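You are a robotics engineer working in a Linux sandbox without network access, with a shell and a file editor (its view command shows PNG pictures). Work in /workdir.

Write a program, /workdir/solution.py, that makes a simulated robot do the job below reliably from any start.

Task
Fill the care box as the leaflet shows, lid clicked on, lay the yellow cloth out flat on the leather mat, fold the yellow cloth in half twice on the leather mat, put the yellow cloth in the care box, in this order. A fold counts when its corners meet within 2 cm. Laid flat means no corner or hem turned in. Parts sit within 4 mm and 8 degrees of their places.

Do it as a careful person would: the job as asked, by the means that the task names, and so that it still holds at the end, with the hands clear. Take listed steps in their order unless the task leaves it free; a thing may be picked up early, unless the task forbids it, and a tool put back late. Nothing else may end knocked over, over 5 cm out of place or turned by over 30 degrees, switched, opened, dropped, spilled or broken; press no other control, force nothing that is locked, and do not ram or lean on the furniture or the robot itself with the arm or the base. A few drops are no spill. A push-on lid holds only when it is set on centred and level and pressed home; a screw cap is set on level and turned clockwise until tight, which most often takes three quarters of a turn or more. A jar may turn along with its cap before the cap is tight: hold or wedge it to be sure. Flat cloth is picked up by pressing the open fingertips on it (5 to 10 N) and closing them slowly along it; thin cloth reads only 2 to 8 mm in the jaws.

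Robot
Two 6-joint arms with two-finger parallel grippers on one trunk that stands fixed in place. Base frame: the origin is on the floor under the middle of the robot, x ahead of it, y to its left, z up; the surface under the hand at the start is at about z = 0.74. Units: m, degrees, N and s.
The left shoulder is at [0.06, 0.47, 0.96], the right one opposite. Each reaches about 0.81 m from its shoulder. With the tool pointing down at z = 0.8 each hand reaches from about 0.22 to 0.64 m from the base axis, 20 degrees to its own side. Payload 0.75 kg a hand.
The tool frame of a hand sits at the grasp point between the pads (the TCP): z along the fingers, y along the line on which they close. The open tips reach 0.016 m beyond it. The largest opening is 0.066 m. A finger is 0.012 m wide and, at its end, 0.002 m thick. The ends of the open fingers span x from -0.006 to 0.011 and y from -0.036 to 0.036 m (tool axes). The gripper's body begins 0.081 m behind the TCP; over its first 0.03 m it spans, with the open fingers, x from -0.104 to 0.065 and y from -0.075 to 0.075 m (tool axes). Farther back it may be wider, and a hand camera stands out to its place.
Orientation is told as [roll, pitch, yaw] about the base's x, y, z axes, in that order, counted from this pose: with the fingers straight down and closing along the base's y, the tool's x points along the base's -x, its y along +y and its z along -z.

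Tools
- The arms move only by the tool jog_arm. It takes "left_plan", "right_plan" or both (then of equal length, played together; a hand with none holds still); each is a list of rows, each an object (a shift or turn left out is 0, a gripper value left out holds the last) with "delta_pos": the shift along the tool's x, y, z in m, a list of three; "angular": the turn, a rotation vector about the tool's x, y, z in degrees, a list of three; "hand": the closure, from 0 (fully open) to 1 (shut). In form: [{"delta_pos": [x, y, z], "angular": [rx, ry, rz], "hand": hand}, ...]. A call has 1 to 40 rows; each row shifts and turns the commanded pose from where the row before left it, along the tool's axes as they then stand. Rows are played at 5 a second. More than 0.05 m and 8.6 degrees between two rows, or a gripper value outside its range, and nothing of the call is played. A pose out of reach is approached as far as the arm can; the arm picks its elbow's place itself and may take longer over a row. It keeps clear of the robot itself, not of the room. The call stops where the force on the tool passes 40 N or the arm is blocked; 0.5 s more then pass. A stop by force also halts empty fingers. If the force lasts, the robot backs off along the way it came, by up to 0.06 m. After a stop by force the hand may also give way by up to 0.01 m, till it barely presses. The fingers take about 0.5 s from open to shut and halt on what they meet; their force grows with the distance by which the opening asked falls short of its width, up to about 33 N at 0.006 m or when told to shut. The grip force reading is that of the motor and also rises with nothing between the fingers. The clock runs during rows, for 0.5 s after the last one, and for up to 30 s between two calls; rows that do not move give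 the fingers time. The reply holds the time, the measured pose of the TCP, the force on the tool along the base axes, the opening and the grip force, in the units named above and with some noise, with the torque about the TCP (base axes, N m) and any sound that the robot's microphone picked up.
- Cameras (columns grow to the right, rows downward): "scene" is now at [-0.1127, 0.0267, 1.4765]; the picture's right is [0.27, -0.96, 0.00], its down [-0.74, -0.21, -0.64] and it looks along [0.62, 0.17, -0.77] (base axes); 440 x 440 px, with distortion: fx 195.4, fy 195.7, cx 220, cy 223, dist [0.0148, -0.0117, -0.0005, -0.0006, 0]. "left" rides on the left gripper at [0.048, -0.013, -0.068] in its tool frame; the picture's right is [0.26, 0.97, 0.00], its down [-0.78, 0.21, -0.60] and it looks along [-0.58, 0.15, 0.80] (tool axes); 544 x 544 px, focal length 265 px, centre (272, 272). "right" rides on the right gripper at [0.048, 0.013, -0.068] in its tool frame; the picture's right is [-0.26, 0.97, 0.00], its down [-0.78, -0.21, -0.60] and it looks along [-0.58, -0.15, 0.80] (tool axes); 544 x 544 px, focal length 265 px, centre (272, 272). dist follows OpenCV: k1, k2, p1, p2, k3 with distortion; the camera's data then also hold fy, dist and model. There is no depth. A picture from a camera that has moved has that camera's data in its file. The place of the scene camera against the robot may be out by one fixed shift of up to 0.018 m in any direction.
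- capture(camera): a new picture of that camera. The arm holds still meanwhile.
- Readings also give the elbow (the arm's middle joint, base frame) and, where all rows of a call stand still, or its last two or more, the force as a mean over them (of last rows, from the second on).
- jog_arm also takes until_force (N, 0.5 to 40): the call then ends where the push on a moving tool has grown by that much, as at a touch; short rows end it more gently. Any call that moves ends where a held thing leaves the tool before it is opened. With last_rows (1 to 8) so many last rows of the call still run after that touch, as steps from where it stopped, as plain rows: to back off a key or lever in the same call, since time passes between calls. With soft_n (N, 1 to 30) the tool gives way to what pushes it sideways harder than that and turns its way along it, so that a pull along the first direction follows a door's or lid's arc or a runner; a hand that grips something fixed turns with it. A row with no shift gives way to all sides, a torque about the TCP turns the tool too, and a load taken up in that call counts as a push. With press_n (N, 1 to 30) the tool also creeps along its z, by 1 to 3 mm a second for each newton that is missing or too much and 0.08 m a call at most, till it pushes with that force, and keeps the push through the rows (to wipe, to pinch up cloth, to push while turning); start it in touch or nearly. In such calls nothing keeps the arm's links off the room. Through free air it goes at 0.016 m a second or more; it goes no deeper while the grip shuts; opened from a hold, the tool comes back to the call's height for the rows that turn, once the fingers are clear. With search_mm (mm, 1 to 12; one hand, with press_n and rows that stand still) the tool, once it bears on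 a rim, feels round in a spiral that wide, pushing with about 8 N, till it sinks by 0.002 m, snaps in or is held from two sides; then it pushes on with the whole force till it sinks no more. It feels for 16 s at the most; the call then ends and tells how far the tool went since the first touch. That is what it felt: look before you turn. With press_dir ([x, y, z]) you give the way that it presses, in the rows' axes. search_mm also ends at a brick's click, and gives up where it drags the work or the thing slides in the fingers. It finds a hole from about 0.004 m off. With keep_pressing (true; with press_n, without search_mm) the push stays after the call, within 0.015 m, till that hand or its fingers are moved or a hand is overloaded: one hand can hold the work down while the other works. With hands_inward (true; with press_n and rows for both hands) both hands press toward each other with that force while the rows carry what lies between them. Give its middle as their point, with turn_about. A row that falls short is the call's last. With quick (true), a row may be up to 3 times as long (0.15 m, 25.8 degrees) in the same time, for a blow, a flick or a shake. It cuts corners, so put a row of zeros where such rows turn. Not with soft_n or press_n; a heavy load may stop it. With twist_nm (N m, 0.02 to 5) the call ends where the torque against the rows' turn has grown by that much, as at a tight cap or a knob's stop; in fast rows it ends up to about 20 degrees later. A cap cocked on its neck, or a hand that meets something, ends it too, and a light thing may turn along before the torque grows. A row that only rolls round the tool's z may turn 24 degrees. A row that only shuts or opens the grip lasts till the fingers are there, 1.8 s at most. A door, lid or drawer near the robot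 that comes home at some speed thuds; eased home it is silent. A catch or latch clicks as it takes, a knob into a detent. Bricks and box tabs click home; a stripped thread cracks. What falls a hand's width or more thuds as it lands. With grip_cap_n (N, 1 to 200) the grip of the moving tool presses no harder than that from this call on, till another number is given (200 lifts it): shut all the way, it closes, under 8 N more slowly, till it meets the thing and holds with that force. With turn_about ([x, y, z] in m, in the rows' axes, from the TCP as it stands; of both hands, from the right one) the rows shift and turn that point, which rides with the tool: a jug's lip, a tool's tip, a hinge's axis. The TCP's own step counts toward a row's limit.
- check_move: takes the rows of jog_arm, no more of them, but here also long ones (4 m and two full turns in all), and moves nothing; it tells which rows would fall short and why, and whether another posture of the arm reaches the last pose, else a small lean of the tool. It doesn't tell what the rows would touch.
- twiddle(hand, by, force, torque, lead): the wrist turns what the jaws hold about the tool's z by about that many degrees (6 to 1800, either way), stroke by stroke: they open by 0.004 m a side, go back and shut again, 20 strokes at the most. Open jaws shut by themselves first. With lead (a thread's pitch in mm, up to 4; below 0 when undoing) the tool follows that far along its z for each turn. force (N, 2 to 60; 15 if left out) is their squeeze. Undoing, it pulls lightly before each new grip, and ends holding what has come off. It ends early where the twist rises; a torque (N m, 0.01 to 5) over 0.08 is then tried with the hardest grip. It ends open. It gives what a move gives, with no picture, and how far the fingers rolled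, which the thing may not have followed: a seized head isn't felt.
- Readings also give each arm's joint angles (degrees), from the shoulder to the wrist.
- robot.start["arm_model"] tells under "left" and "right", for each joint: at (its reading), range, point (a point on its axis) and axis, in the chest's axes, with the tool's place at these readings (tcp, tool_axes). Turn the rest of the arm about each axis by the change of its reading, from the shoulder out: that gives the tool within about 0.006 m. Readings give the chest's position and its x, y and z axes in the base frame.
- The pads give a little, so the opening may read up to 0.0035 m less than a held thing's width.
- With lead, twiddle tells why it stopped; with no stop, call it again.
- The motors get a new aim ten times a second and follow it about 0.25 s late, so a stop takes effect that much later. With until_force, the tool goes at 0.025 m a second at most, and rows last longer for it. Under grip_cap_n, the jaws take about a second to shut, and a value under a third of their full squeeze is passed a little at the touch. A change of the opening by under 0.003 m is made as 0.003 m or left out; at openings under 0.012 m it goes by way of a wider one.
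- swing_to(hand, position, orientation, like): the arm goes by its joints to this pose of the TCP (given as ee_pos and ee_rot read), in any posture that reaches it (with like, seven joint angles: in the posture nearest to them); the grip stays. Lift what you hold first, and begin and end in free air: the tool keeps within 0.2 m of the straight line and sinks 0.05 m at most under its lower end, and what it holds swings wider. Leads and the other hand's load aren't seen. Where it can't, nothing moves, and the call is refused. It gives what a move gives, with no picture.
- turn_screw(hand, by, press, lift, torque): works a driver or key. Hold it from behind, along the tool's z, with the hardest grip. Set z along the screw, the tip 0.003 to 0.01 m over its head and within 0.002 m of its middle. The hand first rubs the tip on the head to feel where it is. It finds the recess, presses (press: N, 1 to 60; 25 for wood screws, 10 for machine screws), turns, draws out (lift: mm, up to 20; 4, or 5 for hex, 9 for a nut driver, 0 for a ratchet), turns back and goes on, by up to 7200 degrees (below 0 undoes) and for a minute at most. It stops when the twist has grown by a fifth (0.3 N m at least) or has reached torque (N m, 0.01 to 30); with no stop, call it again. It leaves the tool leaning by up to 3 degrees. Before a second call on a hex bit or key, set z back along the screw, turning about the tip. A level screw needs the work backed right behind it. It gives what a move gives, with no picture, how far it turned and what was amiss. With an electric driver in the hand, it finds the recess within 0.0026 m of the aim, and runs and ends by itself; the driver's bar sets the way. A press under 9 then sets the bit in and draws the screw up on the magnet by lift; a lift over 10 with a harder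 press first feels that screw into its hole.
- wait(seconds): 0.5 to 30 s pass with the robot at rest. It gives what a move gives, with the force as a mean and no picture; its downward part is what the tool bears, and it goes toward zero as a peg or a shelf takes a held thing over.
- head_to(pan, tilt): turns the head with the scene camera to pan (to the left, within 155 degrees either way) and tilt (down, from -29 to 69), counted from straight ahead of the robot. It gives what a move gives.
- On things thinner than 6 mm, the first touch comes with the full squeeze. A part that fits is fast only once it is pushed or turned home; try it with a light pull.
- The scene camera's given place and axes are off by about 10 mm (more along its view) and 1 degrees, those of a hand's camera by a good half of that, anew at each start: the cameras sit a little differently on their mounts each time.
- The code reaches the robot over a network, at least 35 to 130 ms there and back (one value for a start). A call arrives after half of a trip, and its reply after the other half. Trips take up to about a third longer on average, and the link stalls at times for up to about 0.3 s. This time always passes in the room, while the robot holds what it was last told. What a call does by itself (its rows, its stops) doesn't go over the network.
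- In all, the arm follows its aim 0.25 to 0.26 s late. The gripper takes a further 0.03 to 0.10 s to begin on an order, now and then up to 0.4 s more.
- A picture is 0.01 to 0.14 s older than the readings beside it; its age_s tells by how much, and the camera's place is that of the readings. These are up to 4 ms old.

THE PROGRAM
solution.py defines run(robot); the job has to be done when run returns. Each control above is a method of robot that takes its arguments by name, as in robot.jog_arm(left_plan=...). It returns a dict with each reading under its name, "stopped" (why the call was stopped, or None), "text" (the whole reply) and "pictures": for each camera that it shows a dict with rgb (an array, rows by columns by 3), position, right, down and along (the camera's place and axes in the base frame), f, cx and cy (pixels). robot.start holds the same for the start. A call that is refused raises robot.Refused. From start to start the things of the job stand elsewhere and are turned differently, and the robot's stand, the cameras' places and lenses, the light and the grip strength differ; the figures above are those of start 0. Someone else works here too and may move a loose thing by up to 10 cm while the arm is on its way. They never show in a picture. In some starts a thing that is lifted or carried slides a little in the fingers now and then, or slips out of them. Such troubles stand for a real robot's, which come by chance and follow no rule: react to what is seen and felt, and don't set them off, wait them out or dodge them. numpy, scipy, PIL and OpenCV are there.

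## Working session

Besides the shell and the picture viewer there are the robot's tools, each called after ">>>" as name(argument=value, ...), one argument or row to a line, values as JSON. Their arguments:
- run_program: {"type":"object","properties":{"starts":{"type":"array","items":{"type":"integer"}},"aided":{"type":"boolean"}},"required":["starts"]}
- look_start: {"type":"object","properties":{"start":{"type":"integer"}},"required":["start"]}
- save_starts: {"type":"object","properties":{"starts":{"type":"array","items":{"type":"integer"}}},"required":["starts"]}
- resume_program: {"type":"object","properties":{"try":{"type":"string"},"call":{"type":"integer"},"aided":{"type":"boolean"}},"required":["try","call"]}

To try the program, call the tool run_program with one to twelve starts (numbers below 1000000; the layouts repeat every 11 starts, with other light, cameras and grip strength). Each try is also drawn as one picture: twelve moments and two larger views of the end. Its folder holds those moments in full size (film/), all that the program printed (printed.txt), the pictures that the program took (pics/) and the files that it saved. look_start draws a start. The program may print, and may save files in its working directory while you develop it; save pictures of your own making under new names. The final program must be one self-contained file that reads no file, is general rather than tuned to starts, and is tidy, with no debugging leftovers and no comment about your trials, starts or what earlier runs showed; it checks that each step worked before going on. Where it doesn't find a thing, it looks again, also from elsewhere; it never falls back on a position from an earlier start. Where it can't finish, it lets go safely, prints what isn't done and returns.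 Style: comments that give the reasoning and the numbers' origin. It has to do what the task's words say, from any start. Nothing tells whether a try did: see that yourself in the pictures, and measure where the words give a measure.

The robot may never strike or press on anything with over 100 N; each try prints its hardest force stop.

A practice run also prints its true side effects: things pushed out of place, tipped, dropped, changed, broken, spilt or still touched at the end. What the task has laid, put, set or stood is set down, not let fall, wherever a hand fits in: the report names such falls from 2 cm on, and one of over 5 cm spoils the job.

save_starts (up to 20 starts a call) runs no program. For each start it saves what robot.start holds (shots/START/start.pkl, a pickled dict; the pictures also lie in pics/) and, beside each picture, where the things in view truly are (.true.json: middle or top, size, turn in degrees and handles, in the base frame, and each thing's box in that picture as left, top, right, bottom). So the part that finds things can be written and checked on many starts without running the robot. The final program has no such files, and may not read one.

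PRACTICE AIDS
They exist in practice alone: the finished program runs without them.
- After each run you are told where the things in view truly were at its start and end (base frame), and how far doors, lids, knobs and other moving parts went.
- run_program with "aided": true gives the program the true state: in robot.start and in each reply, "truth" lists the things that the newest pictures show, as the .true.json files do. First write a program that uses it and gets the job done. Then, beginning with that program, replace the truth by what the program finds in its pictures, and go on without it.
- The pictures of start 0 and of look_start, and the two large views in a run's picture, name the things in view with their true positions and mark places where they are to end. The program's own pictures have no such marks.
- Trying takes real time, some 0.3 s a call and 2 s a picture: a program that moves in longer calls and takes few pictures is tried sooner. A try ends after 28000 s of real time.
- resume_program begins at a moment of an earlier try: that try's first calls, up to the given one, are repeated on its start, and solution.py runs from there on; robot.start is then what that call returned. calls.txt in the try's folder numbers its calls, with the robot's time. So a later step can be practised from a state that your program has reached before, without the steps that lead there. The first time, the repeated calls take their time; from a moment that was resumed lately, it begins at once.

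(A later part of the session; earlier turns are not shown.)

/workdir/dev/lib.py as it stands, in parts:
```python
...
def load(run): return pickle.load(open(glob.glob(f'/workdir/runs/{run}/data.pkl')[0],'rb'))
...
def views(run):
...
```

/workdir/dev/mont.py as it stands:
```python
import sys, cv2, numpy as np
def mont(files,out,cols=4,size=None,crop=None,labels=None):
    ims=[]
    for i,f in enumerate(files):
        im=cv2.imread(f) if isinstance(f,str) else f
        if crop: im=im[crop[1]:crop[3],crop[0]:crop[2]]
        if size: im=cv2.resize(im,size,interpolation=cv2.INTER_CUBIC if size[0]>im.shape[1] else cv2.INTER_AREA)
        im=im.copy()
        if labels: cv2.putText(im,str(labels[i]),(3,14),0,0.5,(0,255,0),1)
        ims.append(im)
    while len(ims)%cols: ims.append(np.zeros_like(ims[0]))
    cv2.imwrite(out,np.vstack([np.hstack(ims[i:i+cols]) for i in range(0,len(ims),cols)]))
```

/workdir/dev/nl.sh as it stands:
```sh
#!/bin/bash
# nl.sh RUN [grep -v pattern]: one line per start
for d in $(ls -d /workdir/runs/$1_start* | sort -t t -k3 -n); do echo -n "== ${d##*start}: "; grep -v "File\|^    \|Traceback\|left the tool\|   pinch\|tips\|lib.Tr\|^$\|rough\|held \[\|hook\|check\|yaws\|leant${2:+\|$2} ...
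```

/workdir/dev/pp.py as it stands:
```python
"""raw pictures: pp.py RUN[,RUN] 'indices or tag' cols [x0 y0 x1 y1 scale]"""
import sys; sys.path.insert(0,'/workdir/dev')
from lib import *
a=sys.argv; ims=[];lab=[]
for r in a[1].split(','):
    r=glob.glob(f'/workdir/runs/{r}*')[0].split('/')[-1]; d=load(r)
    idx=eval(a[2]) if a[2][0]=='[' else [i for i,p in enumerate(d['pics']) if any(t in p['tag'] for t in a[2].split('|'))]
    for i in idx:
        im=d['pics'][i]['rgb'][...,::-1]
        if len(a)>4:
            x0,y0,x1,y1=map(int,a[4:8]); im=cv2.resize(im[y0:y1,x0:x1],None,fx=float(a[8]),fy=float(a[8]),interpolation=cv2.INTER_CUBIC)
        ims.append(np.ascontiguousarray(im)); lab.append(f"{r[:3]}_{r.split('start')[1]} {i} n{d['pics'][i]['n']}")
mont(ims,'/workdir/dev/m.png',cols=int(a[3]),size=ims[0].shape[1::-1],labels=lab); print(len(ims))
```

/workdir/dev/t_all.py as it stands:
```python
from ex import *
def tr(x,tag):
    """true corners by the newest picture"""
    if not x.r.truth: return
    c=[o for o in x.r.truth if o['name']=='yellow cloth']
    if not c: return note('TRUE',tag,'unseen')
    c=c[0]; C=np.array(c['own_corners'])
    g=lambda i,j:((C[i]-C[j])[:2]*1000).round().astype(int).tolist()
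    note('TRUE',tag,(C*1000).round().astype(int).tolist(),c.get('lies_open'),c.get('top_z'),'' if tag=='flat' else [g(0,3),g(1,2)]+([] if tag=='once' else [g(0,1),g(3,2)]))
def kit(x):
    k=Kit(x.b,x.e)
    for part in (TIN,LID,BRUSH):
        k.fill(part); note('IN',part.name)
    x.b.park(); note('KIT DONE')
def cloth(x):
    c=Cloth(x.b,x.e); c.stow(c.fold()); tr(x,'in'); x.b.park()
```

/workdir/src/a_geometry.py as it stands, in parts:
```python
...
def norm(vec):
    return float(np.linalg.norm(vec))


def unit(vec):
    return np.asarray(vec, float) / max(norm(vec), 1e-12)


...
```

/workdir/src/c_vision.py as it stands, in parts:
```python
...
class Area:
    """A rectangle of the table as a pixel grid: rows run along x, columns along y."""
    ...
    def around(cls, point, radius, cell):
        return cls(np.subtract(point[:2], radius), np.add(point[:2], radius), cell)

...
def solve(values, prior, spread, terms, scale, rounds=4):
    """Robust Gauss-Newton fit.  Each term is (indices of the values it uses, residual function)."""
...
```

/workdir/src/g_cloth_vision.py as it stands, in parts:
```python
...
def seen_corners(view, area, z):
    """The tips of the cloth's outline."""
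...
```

```bash
cd /workdir && dev/nl.sh 108 | cut -c1-600; grep -h tips runs/108_start*/notes.txt | head -20; python3 - <<'E'
import sys; sys.path.insert(0,'dev')
from lib import *
d=load('108_start2')
for i,p in enumerate(d['pics'][:14]): print(i,p['n'],p['cam'],p['tag'])
print([o for o in d['pics'][4]['truth'] if 'cloth' in o['name']])
E
```

```text
== 0: r[487,-226]T w2|l[326,-167]T w|57 a corner of the cloth was not gripped|r[460,-168]T w22|101 a corner of the cloth was lost from sight|r[272,-135]T w2|l[348,55]F w22|146 SHORT|146 the cloth slipped|
== 1: r[494,-222]T w2|l[332,-165]T w18
   82 flat 0.960 [284,286,293,283] [416,394] [98,109,96,103] [426,191] -1 TRUE 0.97 z750 [284,284,290,291,395,417] w2 w36
   110 once 0.490 [134,297,146,297] [331,326] [96,110,95,93] [412,194] -6 TRUE 0.51 z756 [10,12]|110 {'a': 0.045,'short': 0.012} w22|119 P shut DA [-8,-9,-3] CB [-4,3,1] BA [-53,-263,17] A [503,327,746] top 764|123 P down DA [-7,-11,-2] CB [-5,7,1] BA [-11,-51,25] A [507,352,745] top 783|134 P end DA [-6,-11,-2] CB [-9,-8,1] BA [-6,-20,12] A [506,352,745] top 773
   134 twice 0.257 [145,154,144,146] [206,210] [107,116,94,94] [438,275] 6 TRUE 0.27 z773 [9,12,13,19,21,32]|l[503,359]T w18|161 line 0.124|173 a corner of the cloth was lost from sight|196 a corner of the cloth was lost from sight|l[427,219]T w2|222 line 0.172|l[337,173]T w24|239 line 0.126|l[392,209]T w22|255 line 0.112|258 no corner of the cloth was found|
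== 2: r[435,-270]T w51|l[329,-179]T w19|61 HEARD 61 thud
   86 flat 0.956 [283,289,292,279] [413,395] [100,110,101,109] [438,182] -1 TRUE 0.96 z749 [279,284,292,293,397,415] w21 w21
   113 once 0.496 [129,303,144,291] [329,325] [99,120,98,101] [422,184] 5 TRUE 0.51 z756 [15,20]|113 {'a': 0.06,'short': 0.016} w22|122 P shut DA [-1,-21,0] CB [-15,-5,11] BA [-6,-289,0] A [474,341,743] top 788|126 P down DA [-2,-20,0] CB [-18,5,-1] BA [-12,-66,35] A [476,343,743] top 778|137 P end DA [-2,-20,0] CB [-16,-23,4] BA [13,-3,0] A [476,343,743] top 772
   137 twice 0.265 [151,152,156,132] [203,214] [116,95,109,99] [424,260] 2 TRUE 0.28 z772 [6,13,20,23,26,28]|l[498,338]T w22|162 line 0.155|l[348,186]F w21|185 line 0.238|l[326,100]T w29|201 line 0.16|204 no corner of the cloth was found|l[494,243]T w14|233 line 0.168|l[399,156]T w22|248 line 0.173|l[388,162]T w26|264 line 0.167|267 no corner of the cloth was found|291 a corner of the cloth was lost from sight|
== 3: r[491,-223]T w23|l[330,-169]T w19
   87 flat 0.971 [283,290,294,289] [416,402] [100,108,95,98] [422,191] -2 TRUE 0.97 z749 [284,289,290,294,402,417] w23 w23
   113 once 0.496 [140,300,147,295] [334,327] [91,103,93,95] [408,192] -6 TRUE 0.5 z756 [6,8]|113 {'a': 0.045,'short': 0.012} w27|121 P shut DA [-4,-5,-4] CB [18,4,-15] BA [-62,-273,22] A [497,329,747] top 773|125 P down DA [-3,-7,-4] CB [-2,-16,3] BA [-9,-31,31] A [495,343,747] top 781|136 P end DA [-3,-7,-4] CB [-1,-27,13] BA [3,-14,6] A [495,343,747] top 766
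   136 twice 0.257 [145,157,145,146] [205,214] [97,106,99,95] [425,268] 3 TRUE 0.27 z766 [8,9,14,27,34,41]|l[493,348]T w23|164 line 0.15|176 a corner of the cloth was lost from sight|l[406,221]T w|200 a corner of the cloth was not gripped|l[306,194]T w68|228 line 0.172|l[344,167]T w23|245 line 0.291|l[370,42]T w23|262 line 0.222|265 no corner of the cloth was found|
== 5: r[437,-263]T w47|60 a corner of the cloth was lost from sight|l[362,-66]F w54|98 line 0.125|l[399,213]F w29|122 line 0.084|l[378,254]T w4|139 line 0.091|142 no corner of the cloth was found|l[362,248]T w47|171 line 0.129|l[433,210]F w58|193 line 0.133|l[425,207]F w29|217 line 0.084|220 no corner of the cloth was found|
== 8: r[492,-171]T w2|l[328,-110]T w2
   91 flat 0.963 [280,286,292,284] [413,395] [101,111,96,107] [427,240] 0 TRUE 0.96 z750 [280,285,289,292,396,414] w2 w26
   119 once 0.491 [126,300,148,289] [323,326] [119,95,95,98] [415,246] -5 TRUE 0.5 z770 [8,38]|119 {'a': 0.06,'short': 0.016} w29|128 P shut DA [-5,-6,-4] CB [11,-35,-16] BA [-78,-253,19] A [503,377,747] top 769|132 P down DA [-5,-7,-4] CB [32,-7,-7] BA [-29,-15,30] A [501,380,747] top 777|143 P end DA [-5,-7,-3] CB [27,-11,-1] BA [-25,-6,0] A [501,380,747] top 769
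   143 twice 0.255 [151,149,145,145] [204,212] [100,93,101,98] [422,317] -4 TRUE 0.27 z769 [9,12,17,20,26,29]|l[499,388]T w17|174 line 0.261|l[375,131]T w2|191 line 0.295|l[391,89]T w32|211 line 0.194|214 no corner of the cloth was found|l[491,210]T w46|243 line 0.165|l[424,222]F w7|267 line 0.107|l[358,285]F w75|291 line 0.261|294 no corner of the cloth was found|l[441,130]T w23|323 line 0.156|l[413,238]F w32|344 line 0.104|l[311,316]T w9|361 line 0.262|364 no corner of the cloth was found|
34    tips [[487.0, -224.0], [318.0, -148.0]]
75    tips [[460.0, -167.0], [264.0, -188.0]]
115    tips [[272.0, -134.0], [351.0, 60.0]]
34    tips [[493.0, -220.0], [324.0, -147.0]]
145    tips [[365.0, 194.0], [503.0, 360.0], [353.0, 343.0]]
187    tips [[427.0, 219.0], [265.0, 254.0], [452.0, 363.0]]
210    tips [[427.0, 218.0], [446.0, 359.0]]
38    tips [[495.0, -228.0], [327.0, -152.0], [438.0, -276.0]]
148    tips [[350.0, 188.0], [500.0, 180.0], [498.0, 338.0], [339.0, 324.0]]
219    tips [[403.0, 162.0], [494.0, 238.0], [308.0, 260.0]]
282    tips [[355.0, 196.0], [426.0, 167.0], [389.0, 374.0]]
38    tips [[490.0, -223.0], [321.0, -147.0]]
147    tips [[350.0, 190.0], [494.0, 185.0], [492.0, 348.0], [343.0, 341.0]]
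190    tips [[284.0, 199.0], [405.0, 220.0]]
215    tips [[305.0, 190.0], [420.0, 226.0]]
40    tips [[497.0, -223.0], [327.0, -148.0], [440.0, -270.0]]
77    tips [[360.0, -66.0], [331.0, -182.0]]
157    tips [[363.0, 249.0]]
41    tips [[490.0, -172.0], [322.0, -96.0]]
154    tips [[492.0, 230.0], [500.0, 386.0], [352.0, 396.0], [342.0, 249.0]]
0 3 scene _box find_box overview
1 6 left lace_box find_box look
2 24 scene _box find_box overview
3 27 left lace_box find_box look
4 29 scene lay_out rough_look
5 32 right lay_out corners look
6 35 right lay_out corners look
7 38 right lay_out corners look
8 41 right take close_look look
9 53 left take close_look look
10 69 left draw_back look look
11 72 left draw_back look look
12 83 left draw_back look look
13 86 left draw_back look look
[{'name': 'yellow cloth', 'centre': [0.389, -0.132, 0.758], 'corners': [[0.358, -0.022, 0.741], [0.422, -0.271, 0.763], [0.49, -0.229, 0.741], [0.369, -0.014, 0.765]], 'top_z': 0.792, 'own_corners': [[0.358, -0.022, 0.741], [0.364, -0.124, 0.741], [0.49, -0.229, 0.741], [0.319, -0.151, 0.741]], 'lies_open': 0.24}]
```

```bash
cd /workdir && python3 dev/pp.py 108_start2 "[5,6,7,8,9,10]" 3
```

```text
6
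```

View /workdir/dev/m.png

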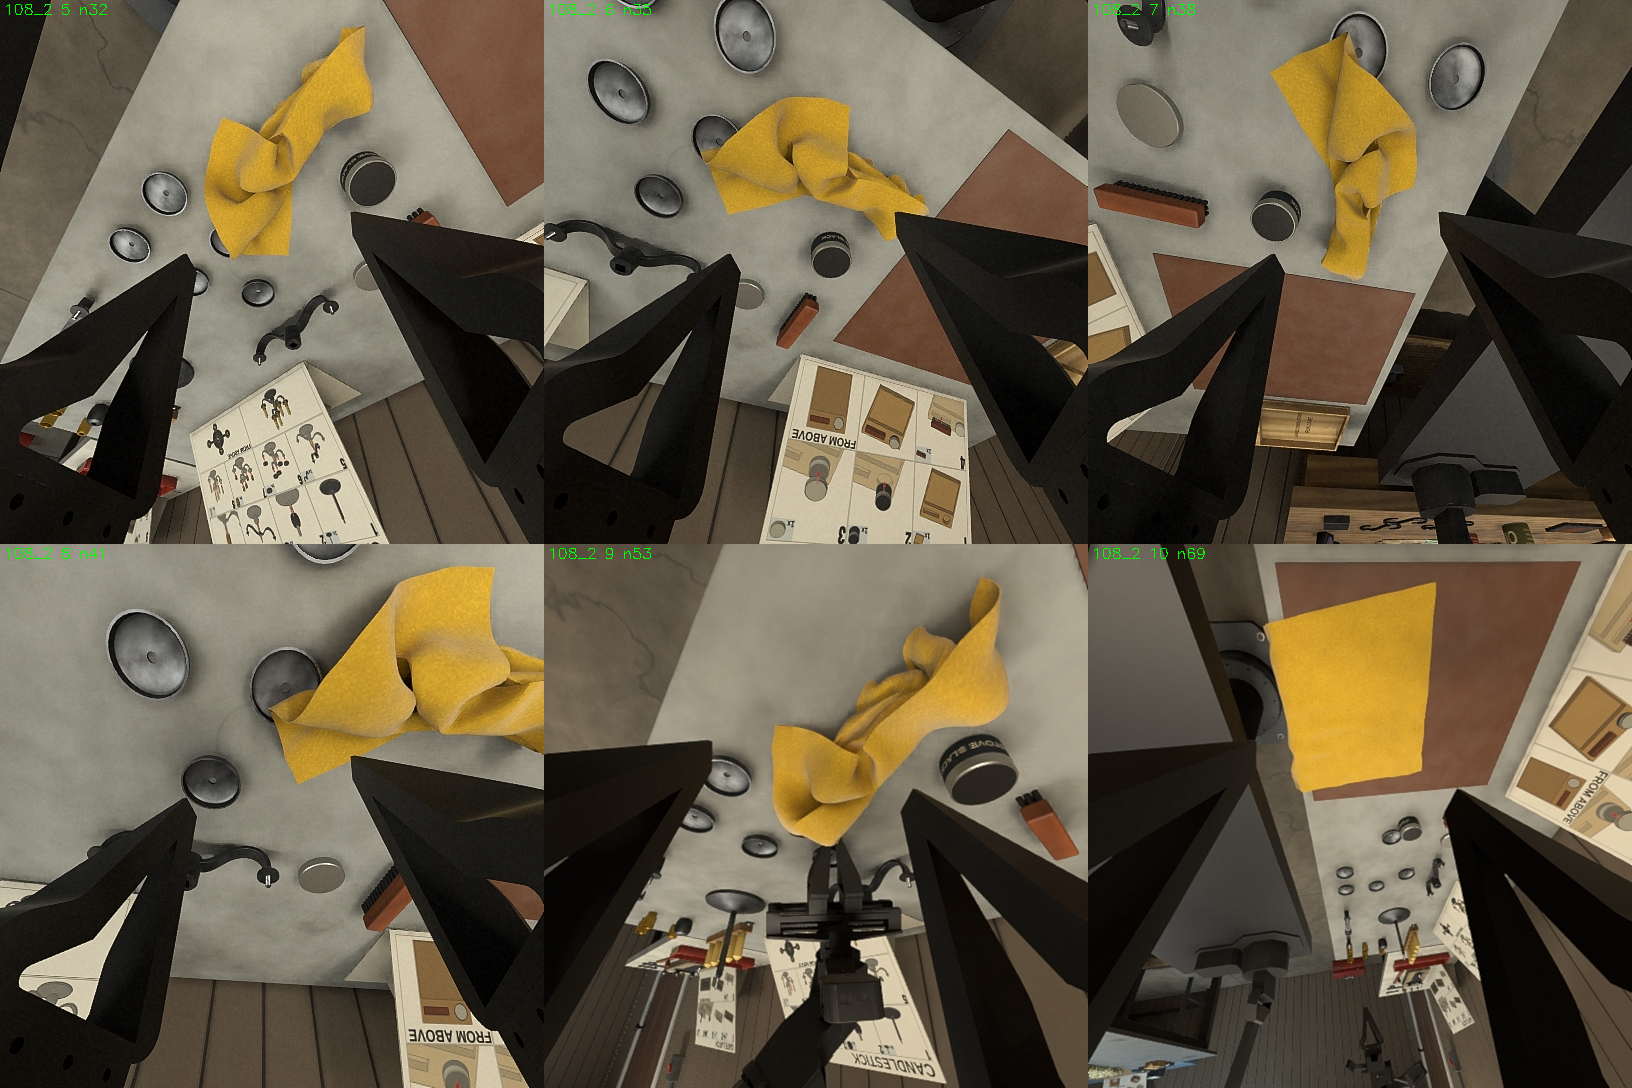

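```bash
cd /workdir && cat > dev/t_tri.py <<'E'
import sys; sys.path.insert(0,'/workdir/dev')
from lib import *
for r in sorted(glob.glob('/workdir/runs/10[678]_start*')):
    r=r.split('/')[-1]; d,V=views(r)
    idx=[i for i,p in enumerate(d['pics']) if 'corners' in p['tag']][:3]
    z=d['cal']['mat'][2]+0.001; rays=[]
    c=[o for o in d['pics'][idx[0]]['truth'] if 'cloth' in o['name']][0]['centre']
    for i in idx:
        v=V(i)
        rays+=[(k.tip,v.pos,k.square,i) for k in seen_corners(v,Area.around(c,0.27,0.001),z)]
    out=[]
    for tip,pos,sq,i in rays:
        g=[q for q in rays if norm(q[0]-tip)<0.02]
        if not sq or g[0][0] is not tip and g[0][2] or len(set(q[3] for q in g))<2: continue
        A=sum(np.eye(3)-np.outer(unit(q[0]-q[1]),unit(q[0]-q[1])) for q in g); b=sum((np.eye(3)-np.outer(unit(q[0]-q[1]),unit(q[0]-q[1])))@q[0] for q in g)
        p=np.linalg.solve(A,b); out.append(((1000*(p-[0,0,z])).round().astype(int).tolist(),''.join('FT'[q[2]] for q in g)))
    print(r,out)
E
python3 dev/t_tri.py; python3 dev/at.py 108,107 twice 4 0.31 0.15 0.55 0.40 0.0006
```

```text
106_start0 [([488, -225, -1], 'TTT'), ([413, -47, 47], 'TT'), ([318, -149, -3], 'TTT'), ([423, -266, 23], 'FTT'), ([423, -266, 23], 'FTT')]
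106_start1 [([494, -221, -2], 'TTT'), ([417, -44, 46], 'TT'), ([364, -14, 22], 'TF'), ([324, -148, -3], 'TTT'), ([431, -263, 23], 'FFT')]
106_start2 [([496, -230, -2], 'TTT'), ([368, -22, 16], 'TFT'), ([327, -153, -3], 'TTT'), ([431, -270, 23], 'FTT'), ([431, -270, 23], 'FTT')]
106_start3 [([492, -224, -2], 'TTT'), ([415, -45, 49], 'TT'), ([321, -148, -2], 'TTT'), ([427, -265, 24], 'FTT'), ([427, -265, 24], 'FTT')]
106_start5 [([498, -224, -2], 'TTT'), ([422, -45, 44], 'TF'), ([367, -20, 29], 'TFF'), ([327, -148, -2], 'TTT'), ([432, -265, 24], 'FTT'), ([432, -265, 24], 'FTT'), ([421, -44, 44], 'FT')]
106_start8 [([491, -173, -1], 'TTT'), ([322, -97, -2], 'TTT'), ([416, 8, 45], 'TT'), ([427, -213, 24], 'FFT')]
107_start0 [([488, -225, -2], 'TTT'), ([414, -45, 44], 'TT'), ([358, -21, 28], 'TFF'), ([318, -149, -3], 'TTT'), ([423, -266, 24], 'FTT'), ([423, -266, 24], 'FTT')]
107_start1 [([495, -221, -4], 'TTT'), ([417, -44, 46], 'TT'), ([324, -147, -4], 'TTT'), ([431, -263, 22], 'FTT'), ([431, -263, 22], 'FTT')]
107_start2 [([496, -229, -2], 'TTT'), ([368, -24, 16], 'TFFF'), ([327, -152, -3], 'TTT'), ([431, -270, 22], 'FTT'), ([431, -270, 22], 'FTT')]
107_start3 [([491, -224, -1], 'TTT'), ([415, -45, 49], 'TT'), ([361, -20, 32], 'TFT'), ([322, -148, -1], 'TTT'), ([427, -264, 24], 'FTT'), ([427, -264, 24], 'FTT')]
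107_start5 [([498, -223, -2], 'TTT'), ([422, -45, 48], 'TT'), ([368, -14, 23], 'TF'), ([327, -148, -2], 'TTT'), ([433, -265, 24], 'FTT'), ([433, -265, 24], 'FTT')]
107_start8 [([491, -172, 0], 'TTT'), ([415, 6, 45], 'TF'), ([322, -97, -1], 'TTT'), ([426, -213, 26], 'FFT'), ([415, 8, 42], 'FT')]
108_start0 [([487, -225, -1], 'TTT'), ([413, -46, 46], 'TT'), ([318, -149, -2], 'TTT'), ([422, -266, 25], 'FTF')]
108_start1 [([494, -221, -3], 'TTT'), ([417, -44, 46], 'TT'), ([324, -147, -5], 'TTT'), ([431, -263, 21], 'FTT'), ([431, -263, 21], 'FTT')]
108_start2 [([496, -229, -3], 'TTT'), ([368, -22, 18], 'TTT'), ([327, -152, -3], 'TTT'), ([431, -270, 23], 'FTT'), ([431, -270, 23], 'FTT')]
108_start3 [([491, -224, -1], 'TTT'), ([416, -45, 49], 'TT'), ([322, -148, -2], 'TTT'), ([426, -264, 25], 'FTF')]
108_start5 [([498, -223, -1], 'TTT'), ([421, -46, 48], 'TT'), ([327, -148, -1], 'TTT'), ([432, -265, 23], 'FTT'), ([432, -265, 23], 'FTT')]
108_start8 [([491, -172, -1], 'TTT'), ([416, 7, 45], 'TF'), ([361, 31, 20], 'TFFF'), ([322, -97, -2], 'TTT'), ([427, -213, 25], 'FFT'), ([416, 9, 41], 'FT')]
4
```

View /workdir/dev/m.png

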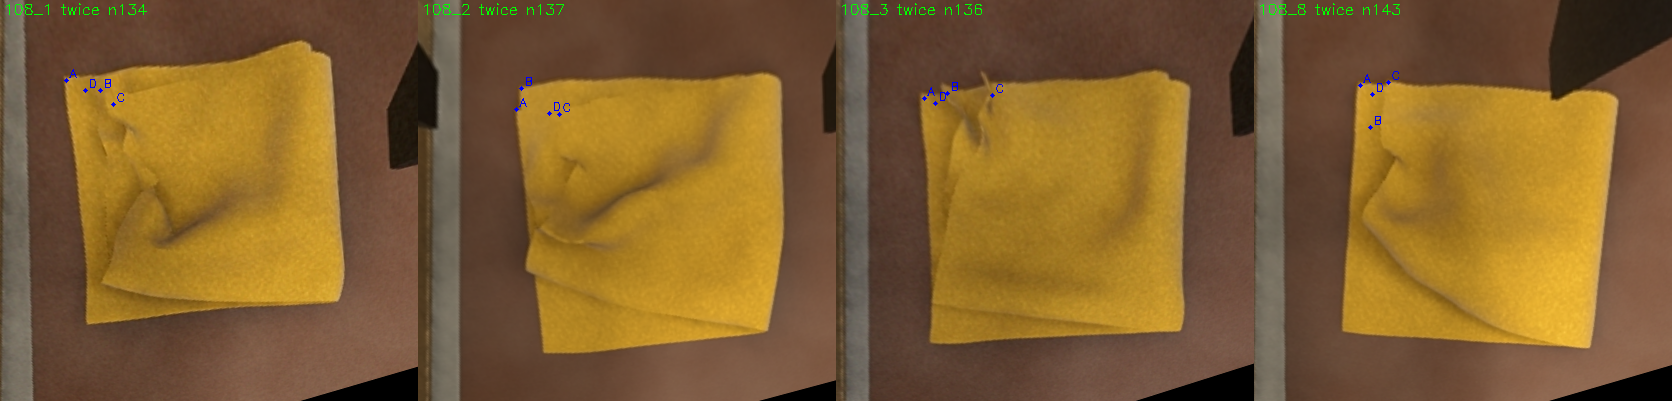

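```bash
cd /workdir && grep -n "def fold_twice" -A48 dev/i_cloth_v3.txt; ls runs | tr '\n' ' ' | cut -c1-3000; cat dev/t_v1.py
```

```text
364:    def fold_twice(self, sheet, opening=0.04, away=25, **k):
365-        body = self.body
366-        sheet = self.turn_across(sheet)
367-        hems, crease, left = self.side_grips(sheet)
368-        if not self.plough(hems, -left, 0.0035, opening):
369-            raise Miss("the cloth's hems were not gripped")
370-        probe("ploughed")
371-        axes = rot(np.radians(away) * np.cross(UP, left)) @ body.aim["left"][1]
372-        self.carry({"left": (body.fingertips("left") + 0.004 * UP - TIP * axes[:, 2], axes)})
373-        if not self.pinch("right", self.touching("right", crease + INSIDE * left, bearing(left), 28), 0.05, squeeze=200):
374-            raise Miss("the cloth's fold was not gripped")
375-        probe("pinched")
376-        self.drape(left, **k)
377-        sheet = self.look(sheet.centre, 0.28, 0.004)
378-        tell("twice", sheet)
379-        if not sheet.is_rectangle(0.49 * CLOTH_SIDE, 0.49 * CLOTH_SIDE, 0.018):
380-            raise Miss("the second fold is uneven")
381-        return sheet
382-
383-    def fold(self):
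384-        for _ in range(4):
385-            try:
386-                return self.fold_twice(self.fold_once(self.lay_out()))
387-            except Miss as miss:
388-                self.recover(miss)
389-        raise Trouble("the cloth is not folded")
390-
391-    # -- into the box ------------------------------------------------------------
392-    def stow(self, sheet):
393-        """Drags the cloth into the tray by its first fold: held at any other edge, its layers shift."""
394-        tray = placed(self.eyes.find_box(), [*TRAY, BOX_FLOOR - BOX_HEIGHT])
395-        place = np.array([tray[0], self.middle[1] + 0.03, sheet.centre[2]])
396-        self.slide(sheet.centre, place, sheet.yaw, -95 - sheet.yaw)
397-        sheet = self.look(place, 0.28, 0.004)
398-        tell("turned", sheet)
399-        edge = sheet.edge(sheet.centre, sheet.left)
400-        if not self.plough(edge, -sheet.left, 0.006, 0.035):
401-            raise Miss("the folded cloth was not gripped")
402-        probe("shut")
403-        way = [[tray[0], edge[1] + 0.02, self.z + 0.042], tray + [0, -0.09, 0.04], tray + [0, -0.02, 0.035], tray + [0, 0.045, 0.017]]
404-        for point in way:
405-            self.carry({"left": at_tips(point, attitude(0))}, step=0.015)
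406-            probe("in")
407-        self.let_go(["left"], 0.03, 0.0)
408-        for _ in range(3):
409-            sheet = self.look(tray, 0.28, tray[2] - self.z + 0.005)
410-            tell("stowed", sheet)
411-            gap = at_height(tray - sheet.centre, 0)
412-            if norm(gap) < 0.012:
002_start1 003_start0 004_start1 004_start12 004_start4 005_start12 006_start12 007_start12 008_start12 009_start12 010_start0 010_start10 010_start13 010_start5 010_start7 010_start8 011_start0 011_start8 012_start0 013_start0 014_start0 015_start0 016_start0 017_start0 018_start0 019_start0 020_start0 021_start0 022_start0 023_start3 023_start7 024_start0 025_start0 026_start0 027_start0 028_start0 029_start0 030_start0 031_start0 032_start0 033_start0 034_start0 035_start0 036_start0 037_start0 038_start0 039_start0 040_start0 041_start0 042_start0 043_start0 044_start0 045_start0 046_start0 047_start0 048_start0 049_start0 050_start0 051_start0 052_start10 052_start7 053_start15 053_start3 053_start6 053_start8 053_start9 054_start15 054_start3 054_start6 054_start7 054_start8 054_start9 055_start1 055_start2 055_start3 055_start7 055_start8 055_start9 056_start1 056_start7 056_start8 056_start9 057_start9 058_start9 059_start9 060_start9 061_start0 061_start3 061_start5 061_start8 062_start0 062_start2 062_start4 062_start5 062_start6 062_start8 063_start0 064_start2 065_start2 066_start2 067_start2 068_start2 069_start2 070_start2 071_start2 072_start2 073_start2 074_start2 075_start2 076_start2 077_start2 078_start2 079_start2 080_start2 081_start2 082_start2 083_start2 084_start2 085_start2 086_start2 087_start2 088_start2 089_start2 090_start2 091_start2 092_start2 093_start2 094_start2 095_start2 096_start2 097_start2 098_start2 099_start2 100_start2 101_start2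 102_start0 102_start1 102_start10 102_start3 102_start4 102_start5 102_start6 102_start7 102_start8 102_start9 103_start0 103_start1 103_start10 103_start15 103_start2 103_start3 103_start4 103_start5 103_start6 103_start7 103_start8 103_start9 104_start0 104_start1 104_start2 104_start3 104_start5 104_start6 104_start8 104_start9 105_start0 105_start1 105_start10 105_start15 105_start2 105_start3 105_start4 105_start5 105_start6 105_start7 105_start8 105_start9 106_start0 106_start1 106_start2 106_start3 106_start5 106_start8 107_start0 107_start1 107_start2 107_start3 107_start5 107_start8 108_start0 108_start1 108_start2 108_start3 108_start5 108_start8 
from t_all import *
def pr(x,tag):
    x.r.tag='probe '+tag; x.r.capture(camera='scene'); x.r.tag=''
    c=[o for o in x.r.truth or [] if o['name']=='yellow cloth']
    if not c: return note('Q',tag,'unseen')
    C=np.array(c[0]['own_corners'])*1000; g=lambda i,j:(C[i]-C[j]).round().astype(int).tolist()
    note('Q',tag,'D-A',g(3,0),'C-B',g(2,1),*(['B-A',g(1,0),'C-D',g(2,3)] if tag[0]=='2' else ['A',C[0].round().astype(int).tolist(),'B',C[1].round().astype(int).tolist()]),'top',round(1000*c[0]['top_z']))
def flat(x,c):
    Kit(x.b,x.e).place_box()
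    return c.lay_out(4)
def fold1(x,c,sheet,squeeze,variants):
    body, corners = c.body, sheet.corners
    middles = {"right": (corners[0] + corners[1]) / 2, "left": (corners[2] + corners[3]) / 2}
    left = unit(middles["left"] - middles["right"]); near = np.cross(UP, left)
    spots = {"left": sheet.edge(middles["left"], left) - 0.011 * left, "right": sheet.edge(middles["right"], -left) + 0.011 * left}
    if not (c.pinch("left", c.touching("left", spots["left"], bearing(-left)),squeeze=squeeze)
            and c.pinch("right", c.touching("right", spots["right"], bearing(left), 24),squeeze=squeeze)): raise Miss("the cloth's sides were not gripped")
    held = {hand: (body.fingertips(hand), body.pose(hand)[1]) for hand in HANDS}
    note('   moved',[(1000*(held[h][0]-spots[h])).round().tolist() for h in HANDS])
    def both(nearer, height, lean):
        turn = rot(np.radians(lean) * np.cross(UP, near))
        return {hand: (tips + nearer * near + height * UP - TIP * turn @ axes[:, 2], turn @ axes) for hand, (tips, axes) in held.items()}
    for k,v in enumerate(variants):
        c.carry(both(0.04*(k>0), 0.165, 0), step=0.015)
        if k==0: pr(x,'1 hang')
        if v==0:
            c.carry(both(-0.05, 0.16, 20), *(both(0.125 * t - 0.04, 0.135 - 0.119 * t, 20 + 25 * t) for t in np.linspace(0, 1, 6)), step=0.012); pr(x,'1 V0')
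            c.carry(both(0.135,0.016,45),step=0.012); pr(x,'1 V0+drag')
        if v==1:
            c.carry(both(-0.07, 0.16, 30), *(both(0.205 * t - 0.07, 0.15 - 0.134 * t, 30 + 15 * t) for t in np.linspace(0, 1, 6)), step=0.012); pr(x,'1 V1')
        if v==2:
            c.carry(both(-0.04, 0.16, 0), *(both(0.175 * t - 0.04, 0.15 - 0.134 * t, 45 * t**2) for t in np.linspace(0, 1, 6)), step=0.012); pr(x,'1 V2')
    c.let_go(HANDS, 0.02, 0.025); pr(x,'1 end')
    sheet = c.look(c.middle-[0.04,0,0], 0.34, 0.001); tell("once", sheet)
    return sheet
def fold2(x,c,sheet,a,opening,variants):
    body, left, ahead = c.body, sheet.left, sheet.ahead
    end = sheet.edge(sheet.corners[1] - a * ahead, -left)
    if not c.plough(end, left, 0.0035, opening): raise Miss("the cloth's end was not gripped")
    pr(x,'2 shut')
    start, axes = body.fingertips("left"), body.pose("left")[1]
    goal = sheet.edge(sheet.corners[2] - (a-0.006) * ahead, left) - (opening-0.016) * left + 0.016 * UP
    def at(tips,lean):
        turned = rot(-np.radians(lean) * ahead) @ axes
        return {"left": (tips - TIP * turned[:, 2], turned)}
    arc=lambda t: at(start + (goal - start) * (1 - np.cos(np.pi * t)) / 2 + 0.09 * np.sin(np.pi * t) * UP, np.interp(t, [0, 0.55, 0.7, 1], [0, 67, 68, 49]))
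    c.carry(*map(arc,np.linspace(0.1,0.5,5)),step=0.015)
    for k,v in enumerate(variants):
        if k: c.carry(at(goal+0.07*UP-0.03*left,55),arc(0.5),step=0.015)
        if v is None: c.carry(*map(arc,np.linspace(0.6,1,5)),step=0.015)
        else:
            cx,cy,h=v; off=cx*ahead+cy*left
            c.carry(at(goal+0.5*off-0.04*left+(h+0.03)*UP,60),at(goal+off+h*UP,58),at(goal+0.3*off+0.15*h*UP,49),at(goal,49),step=0.012)
        pr(x,f'2 {v}')
    body.settle("left", within=0.002, tries=2)
    c.unhand("left", left); pr(x,'2 end')
    sheet = c.look(sheet.centre + 0.07 * left, 0.28, 0.004); tell("twice", sheet)
def go(x):
    c=Cloth(x.b,x.e); i=START if START<11 else 11
    s=flat(x,c)
    s=fold1(x,c,s,(15,200)[i%2],[(0,1,2),(1,2,0),(2,0,1)][i%3])
    a=(0.04,0.06,0.085)[i//4]; h=0.025+0.6*a
    V=[(0.04,0,h),(0.03,0.03,h),(0,0.04,h),None]; V=V[i%4:]+V[:i%4]
    note('a',a); fold2(x,c,s,a,0.04,V)
```

```bash
cd /workdir && for r in 102 103 104; do echo "#### $r"; grep -H " twice \| once " runs/${r}_start*/notes.txt | sed 's/runs\///; s/\/notes.txt//; s/, /,/g' | awk '{print $1,$2,$NF}' | tr '\n' ';'; echo; done
```

```text
#### 102
102_start0:402 once [21,44];102_start10:468 once [11,18];102_start10:489 twice [13,44,52,56,88,99];102_start3:406 once [20,34];102_start3:427 twice [21,24,25,33,34,38];102_start4:673 once [22,35];102_start6:401 once [13,23];102_start6:422 twice [13,22,23,53,56,66];102_start7:442 once [12,13];102_start7:463 twice [11,14,18,40,49,57];102_start9:438 once [16,18];
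#### 103
103_start0:154 once [16,16];103_start0:189 twice [22,27,29,30,31,47];103_start1:158 once [3,5];103_start10:159 once [5,8];103_start15:157 once [9,9];103_start15:191 twice [6,34,97,103,125,131];103_start2:206 once [12,16];103_start4:154 once [10,13];103_start5:159 once [9,10];103_start7:152 once [8,10];103_start7:186 twice [6,42,44,52,58,90];
#### 104
104_start1:151 once [7,9];104_start1:164 once [7,9];104_start1:177 once [7,9];104_start2:145 once [9,10];104_start2:158 once [9,10];104_start2:191 twice [7,17,22,28,45,50];104_start3:144 once [2,7];104_start3:158 once [1,7];104_start3:172 once [1,7];104_start3:206 twice [7,10,16,28,30,39];104_start5:211 once [5,8];104_start5:224 once [4,9];104_start5:259 twice [11,13,20,28,28,38];104_start6:147 once [9,12];104_start6:160 once [10,12];104_start6:173 once [8,12];104_start6:206 twice [14,21,27,30,38,57];
```

```bash
cd /workdir && python3 dev/at.py 103,104,105 twice 5 0.28 0.1 0.58 0.40 0.0009; grep -H " twice " runs/105_start*/notes.txt | sed 's/runs\///; s/\/notes.txt//; s/, /,/g' | awk '{print $1,$2,$NF}' | tr '\n' ';'
```

```text
14
105_start15:178 twice [5,5,9,9,10,11];105_start2:164 twice [6,17,29,30,44,44];105_start3:169 twice [5,16,21,73,76,89];105_start4:166 twice [8,41,44,56,63,95];105_start7:172 twice [6,8,10,12,14,18];105_start8:171 twice [6,7,8,12,12,13];105_start9:171 twice [3,5,7,18,22,22];
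```

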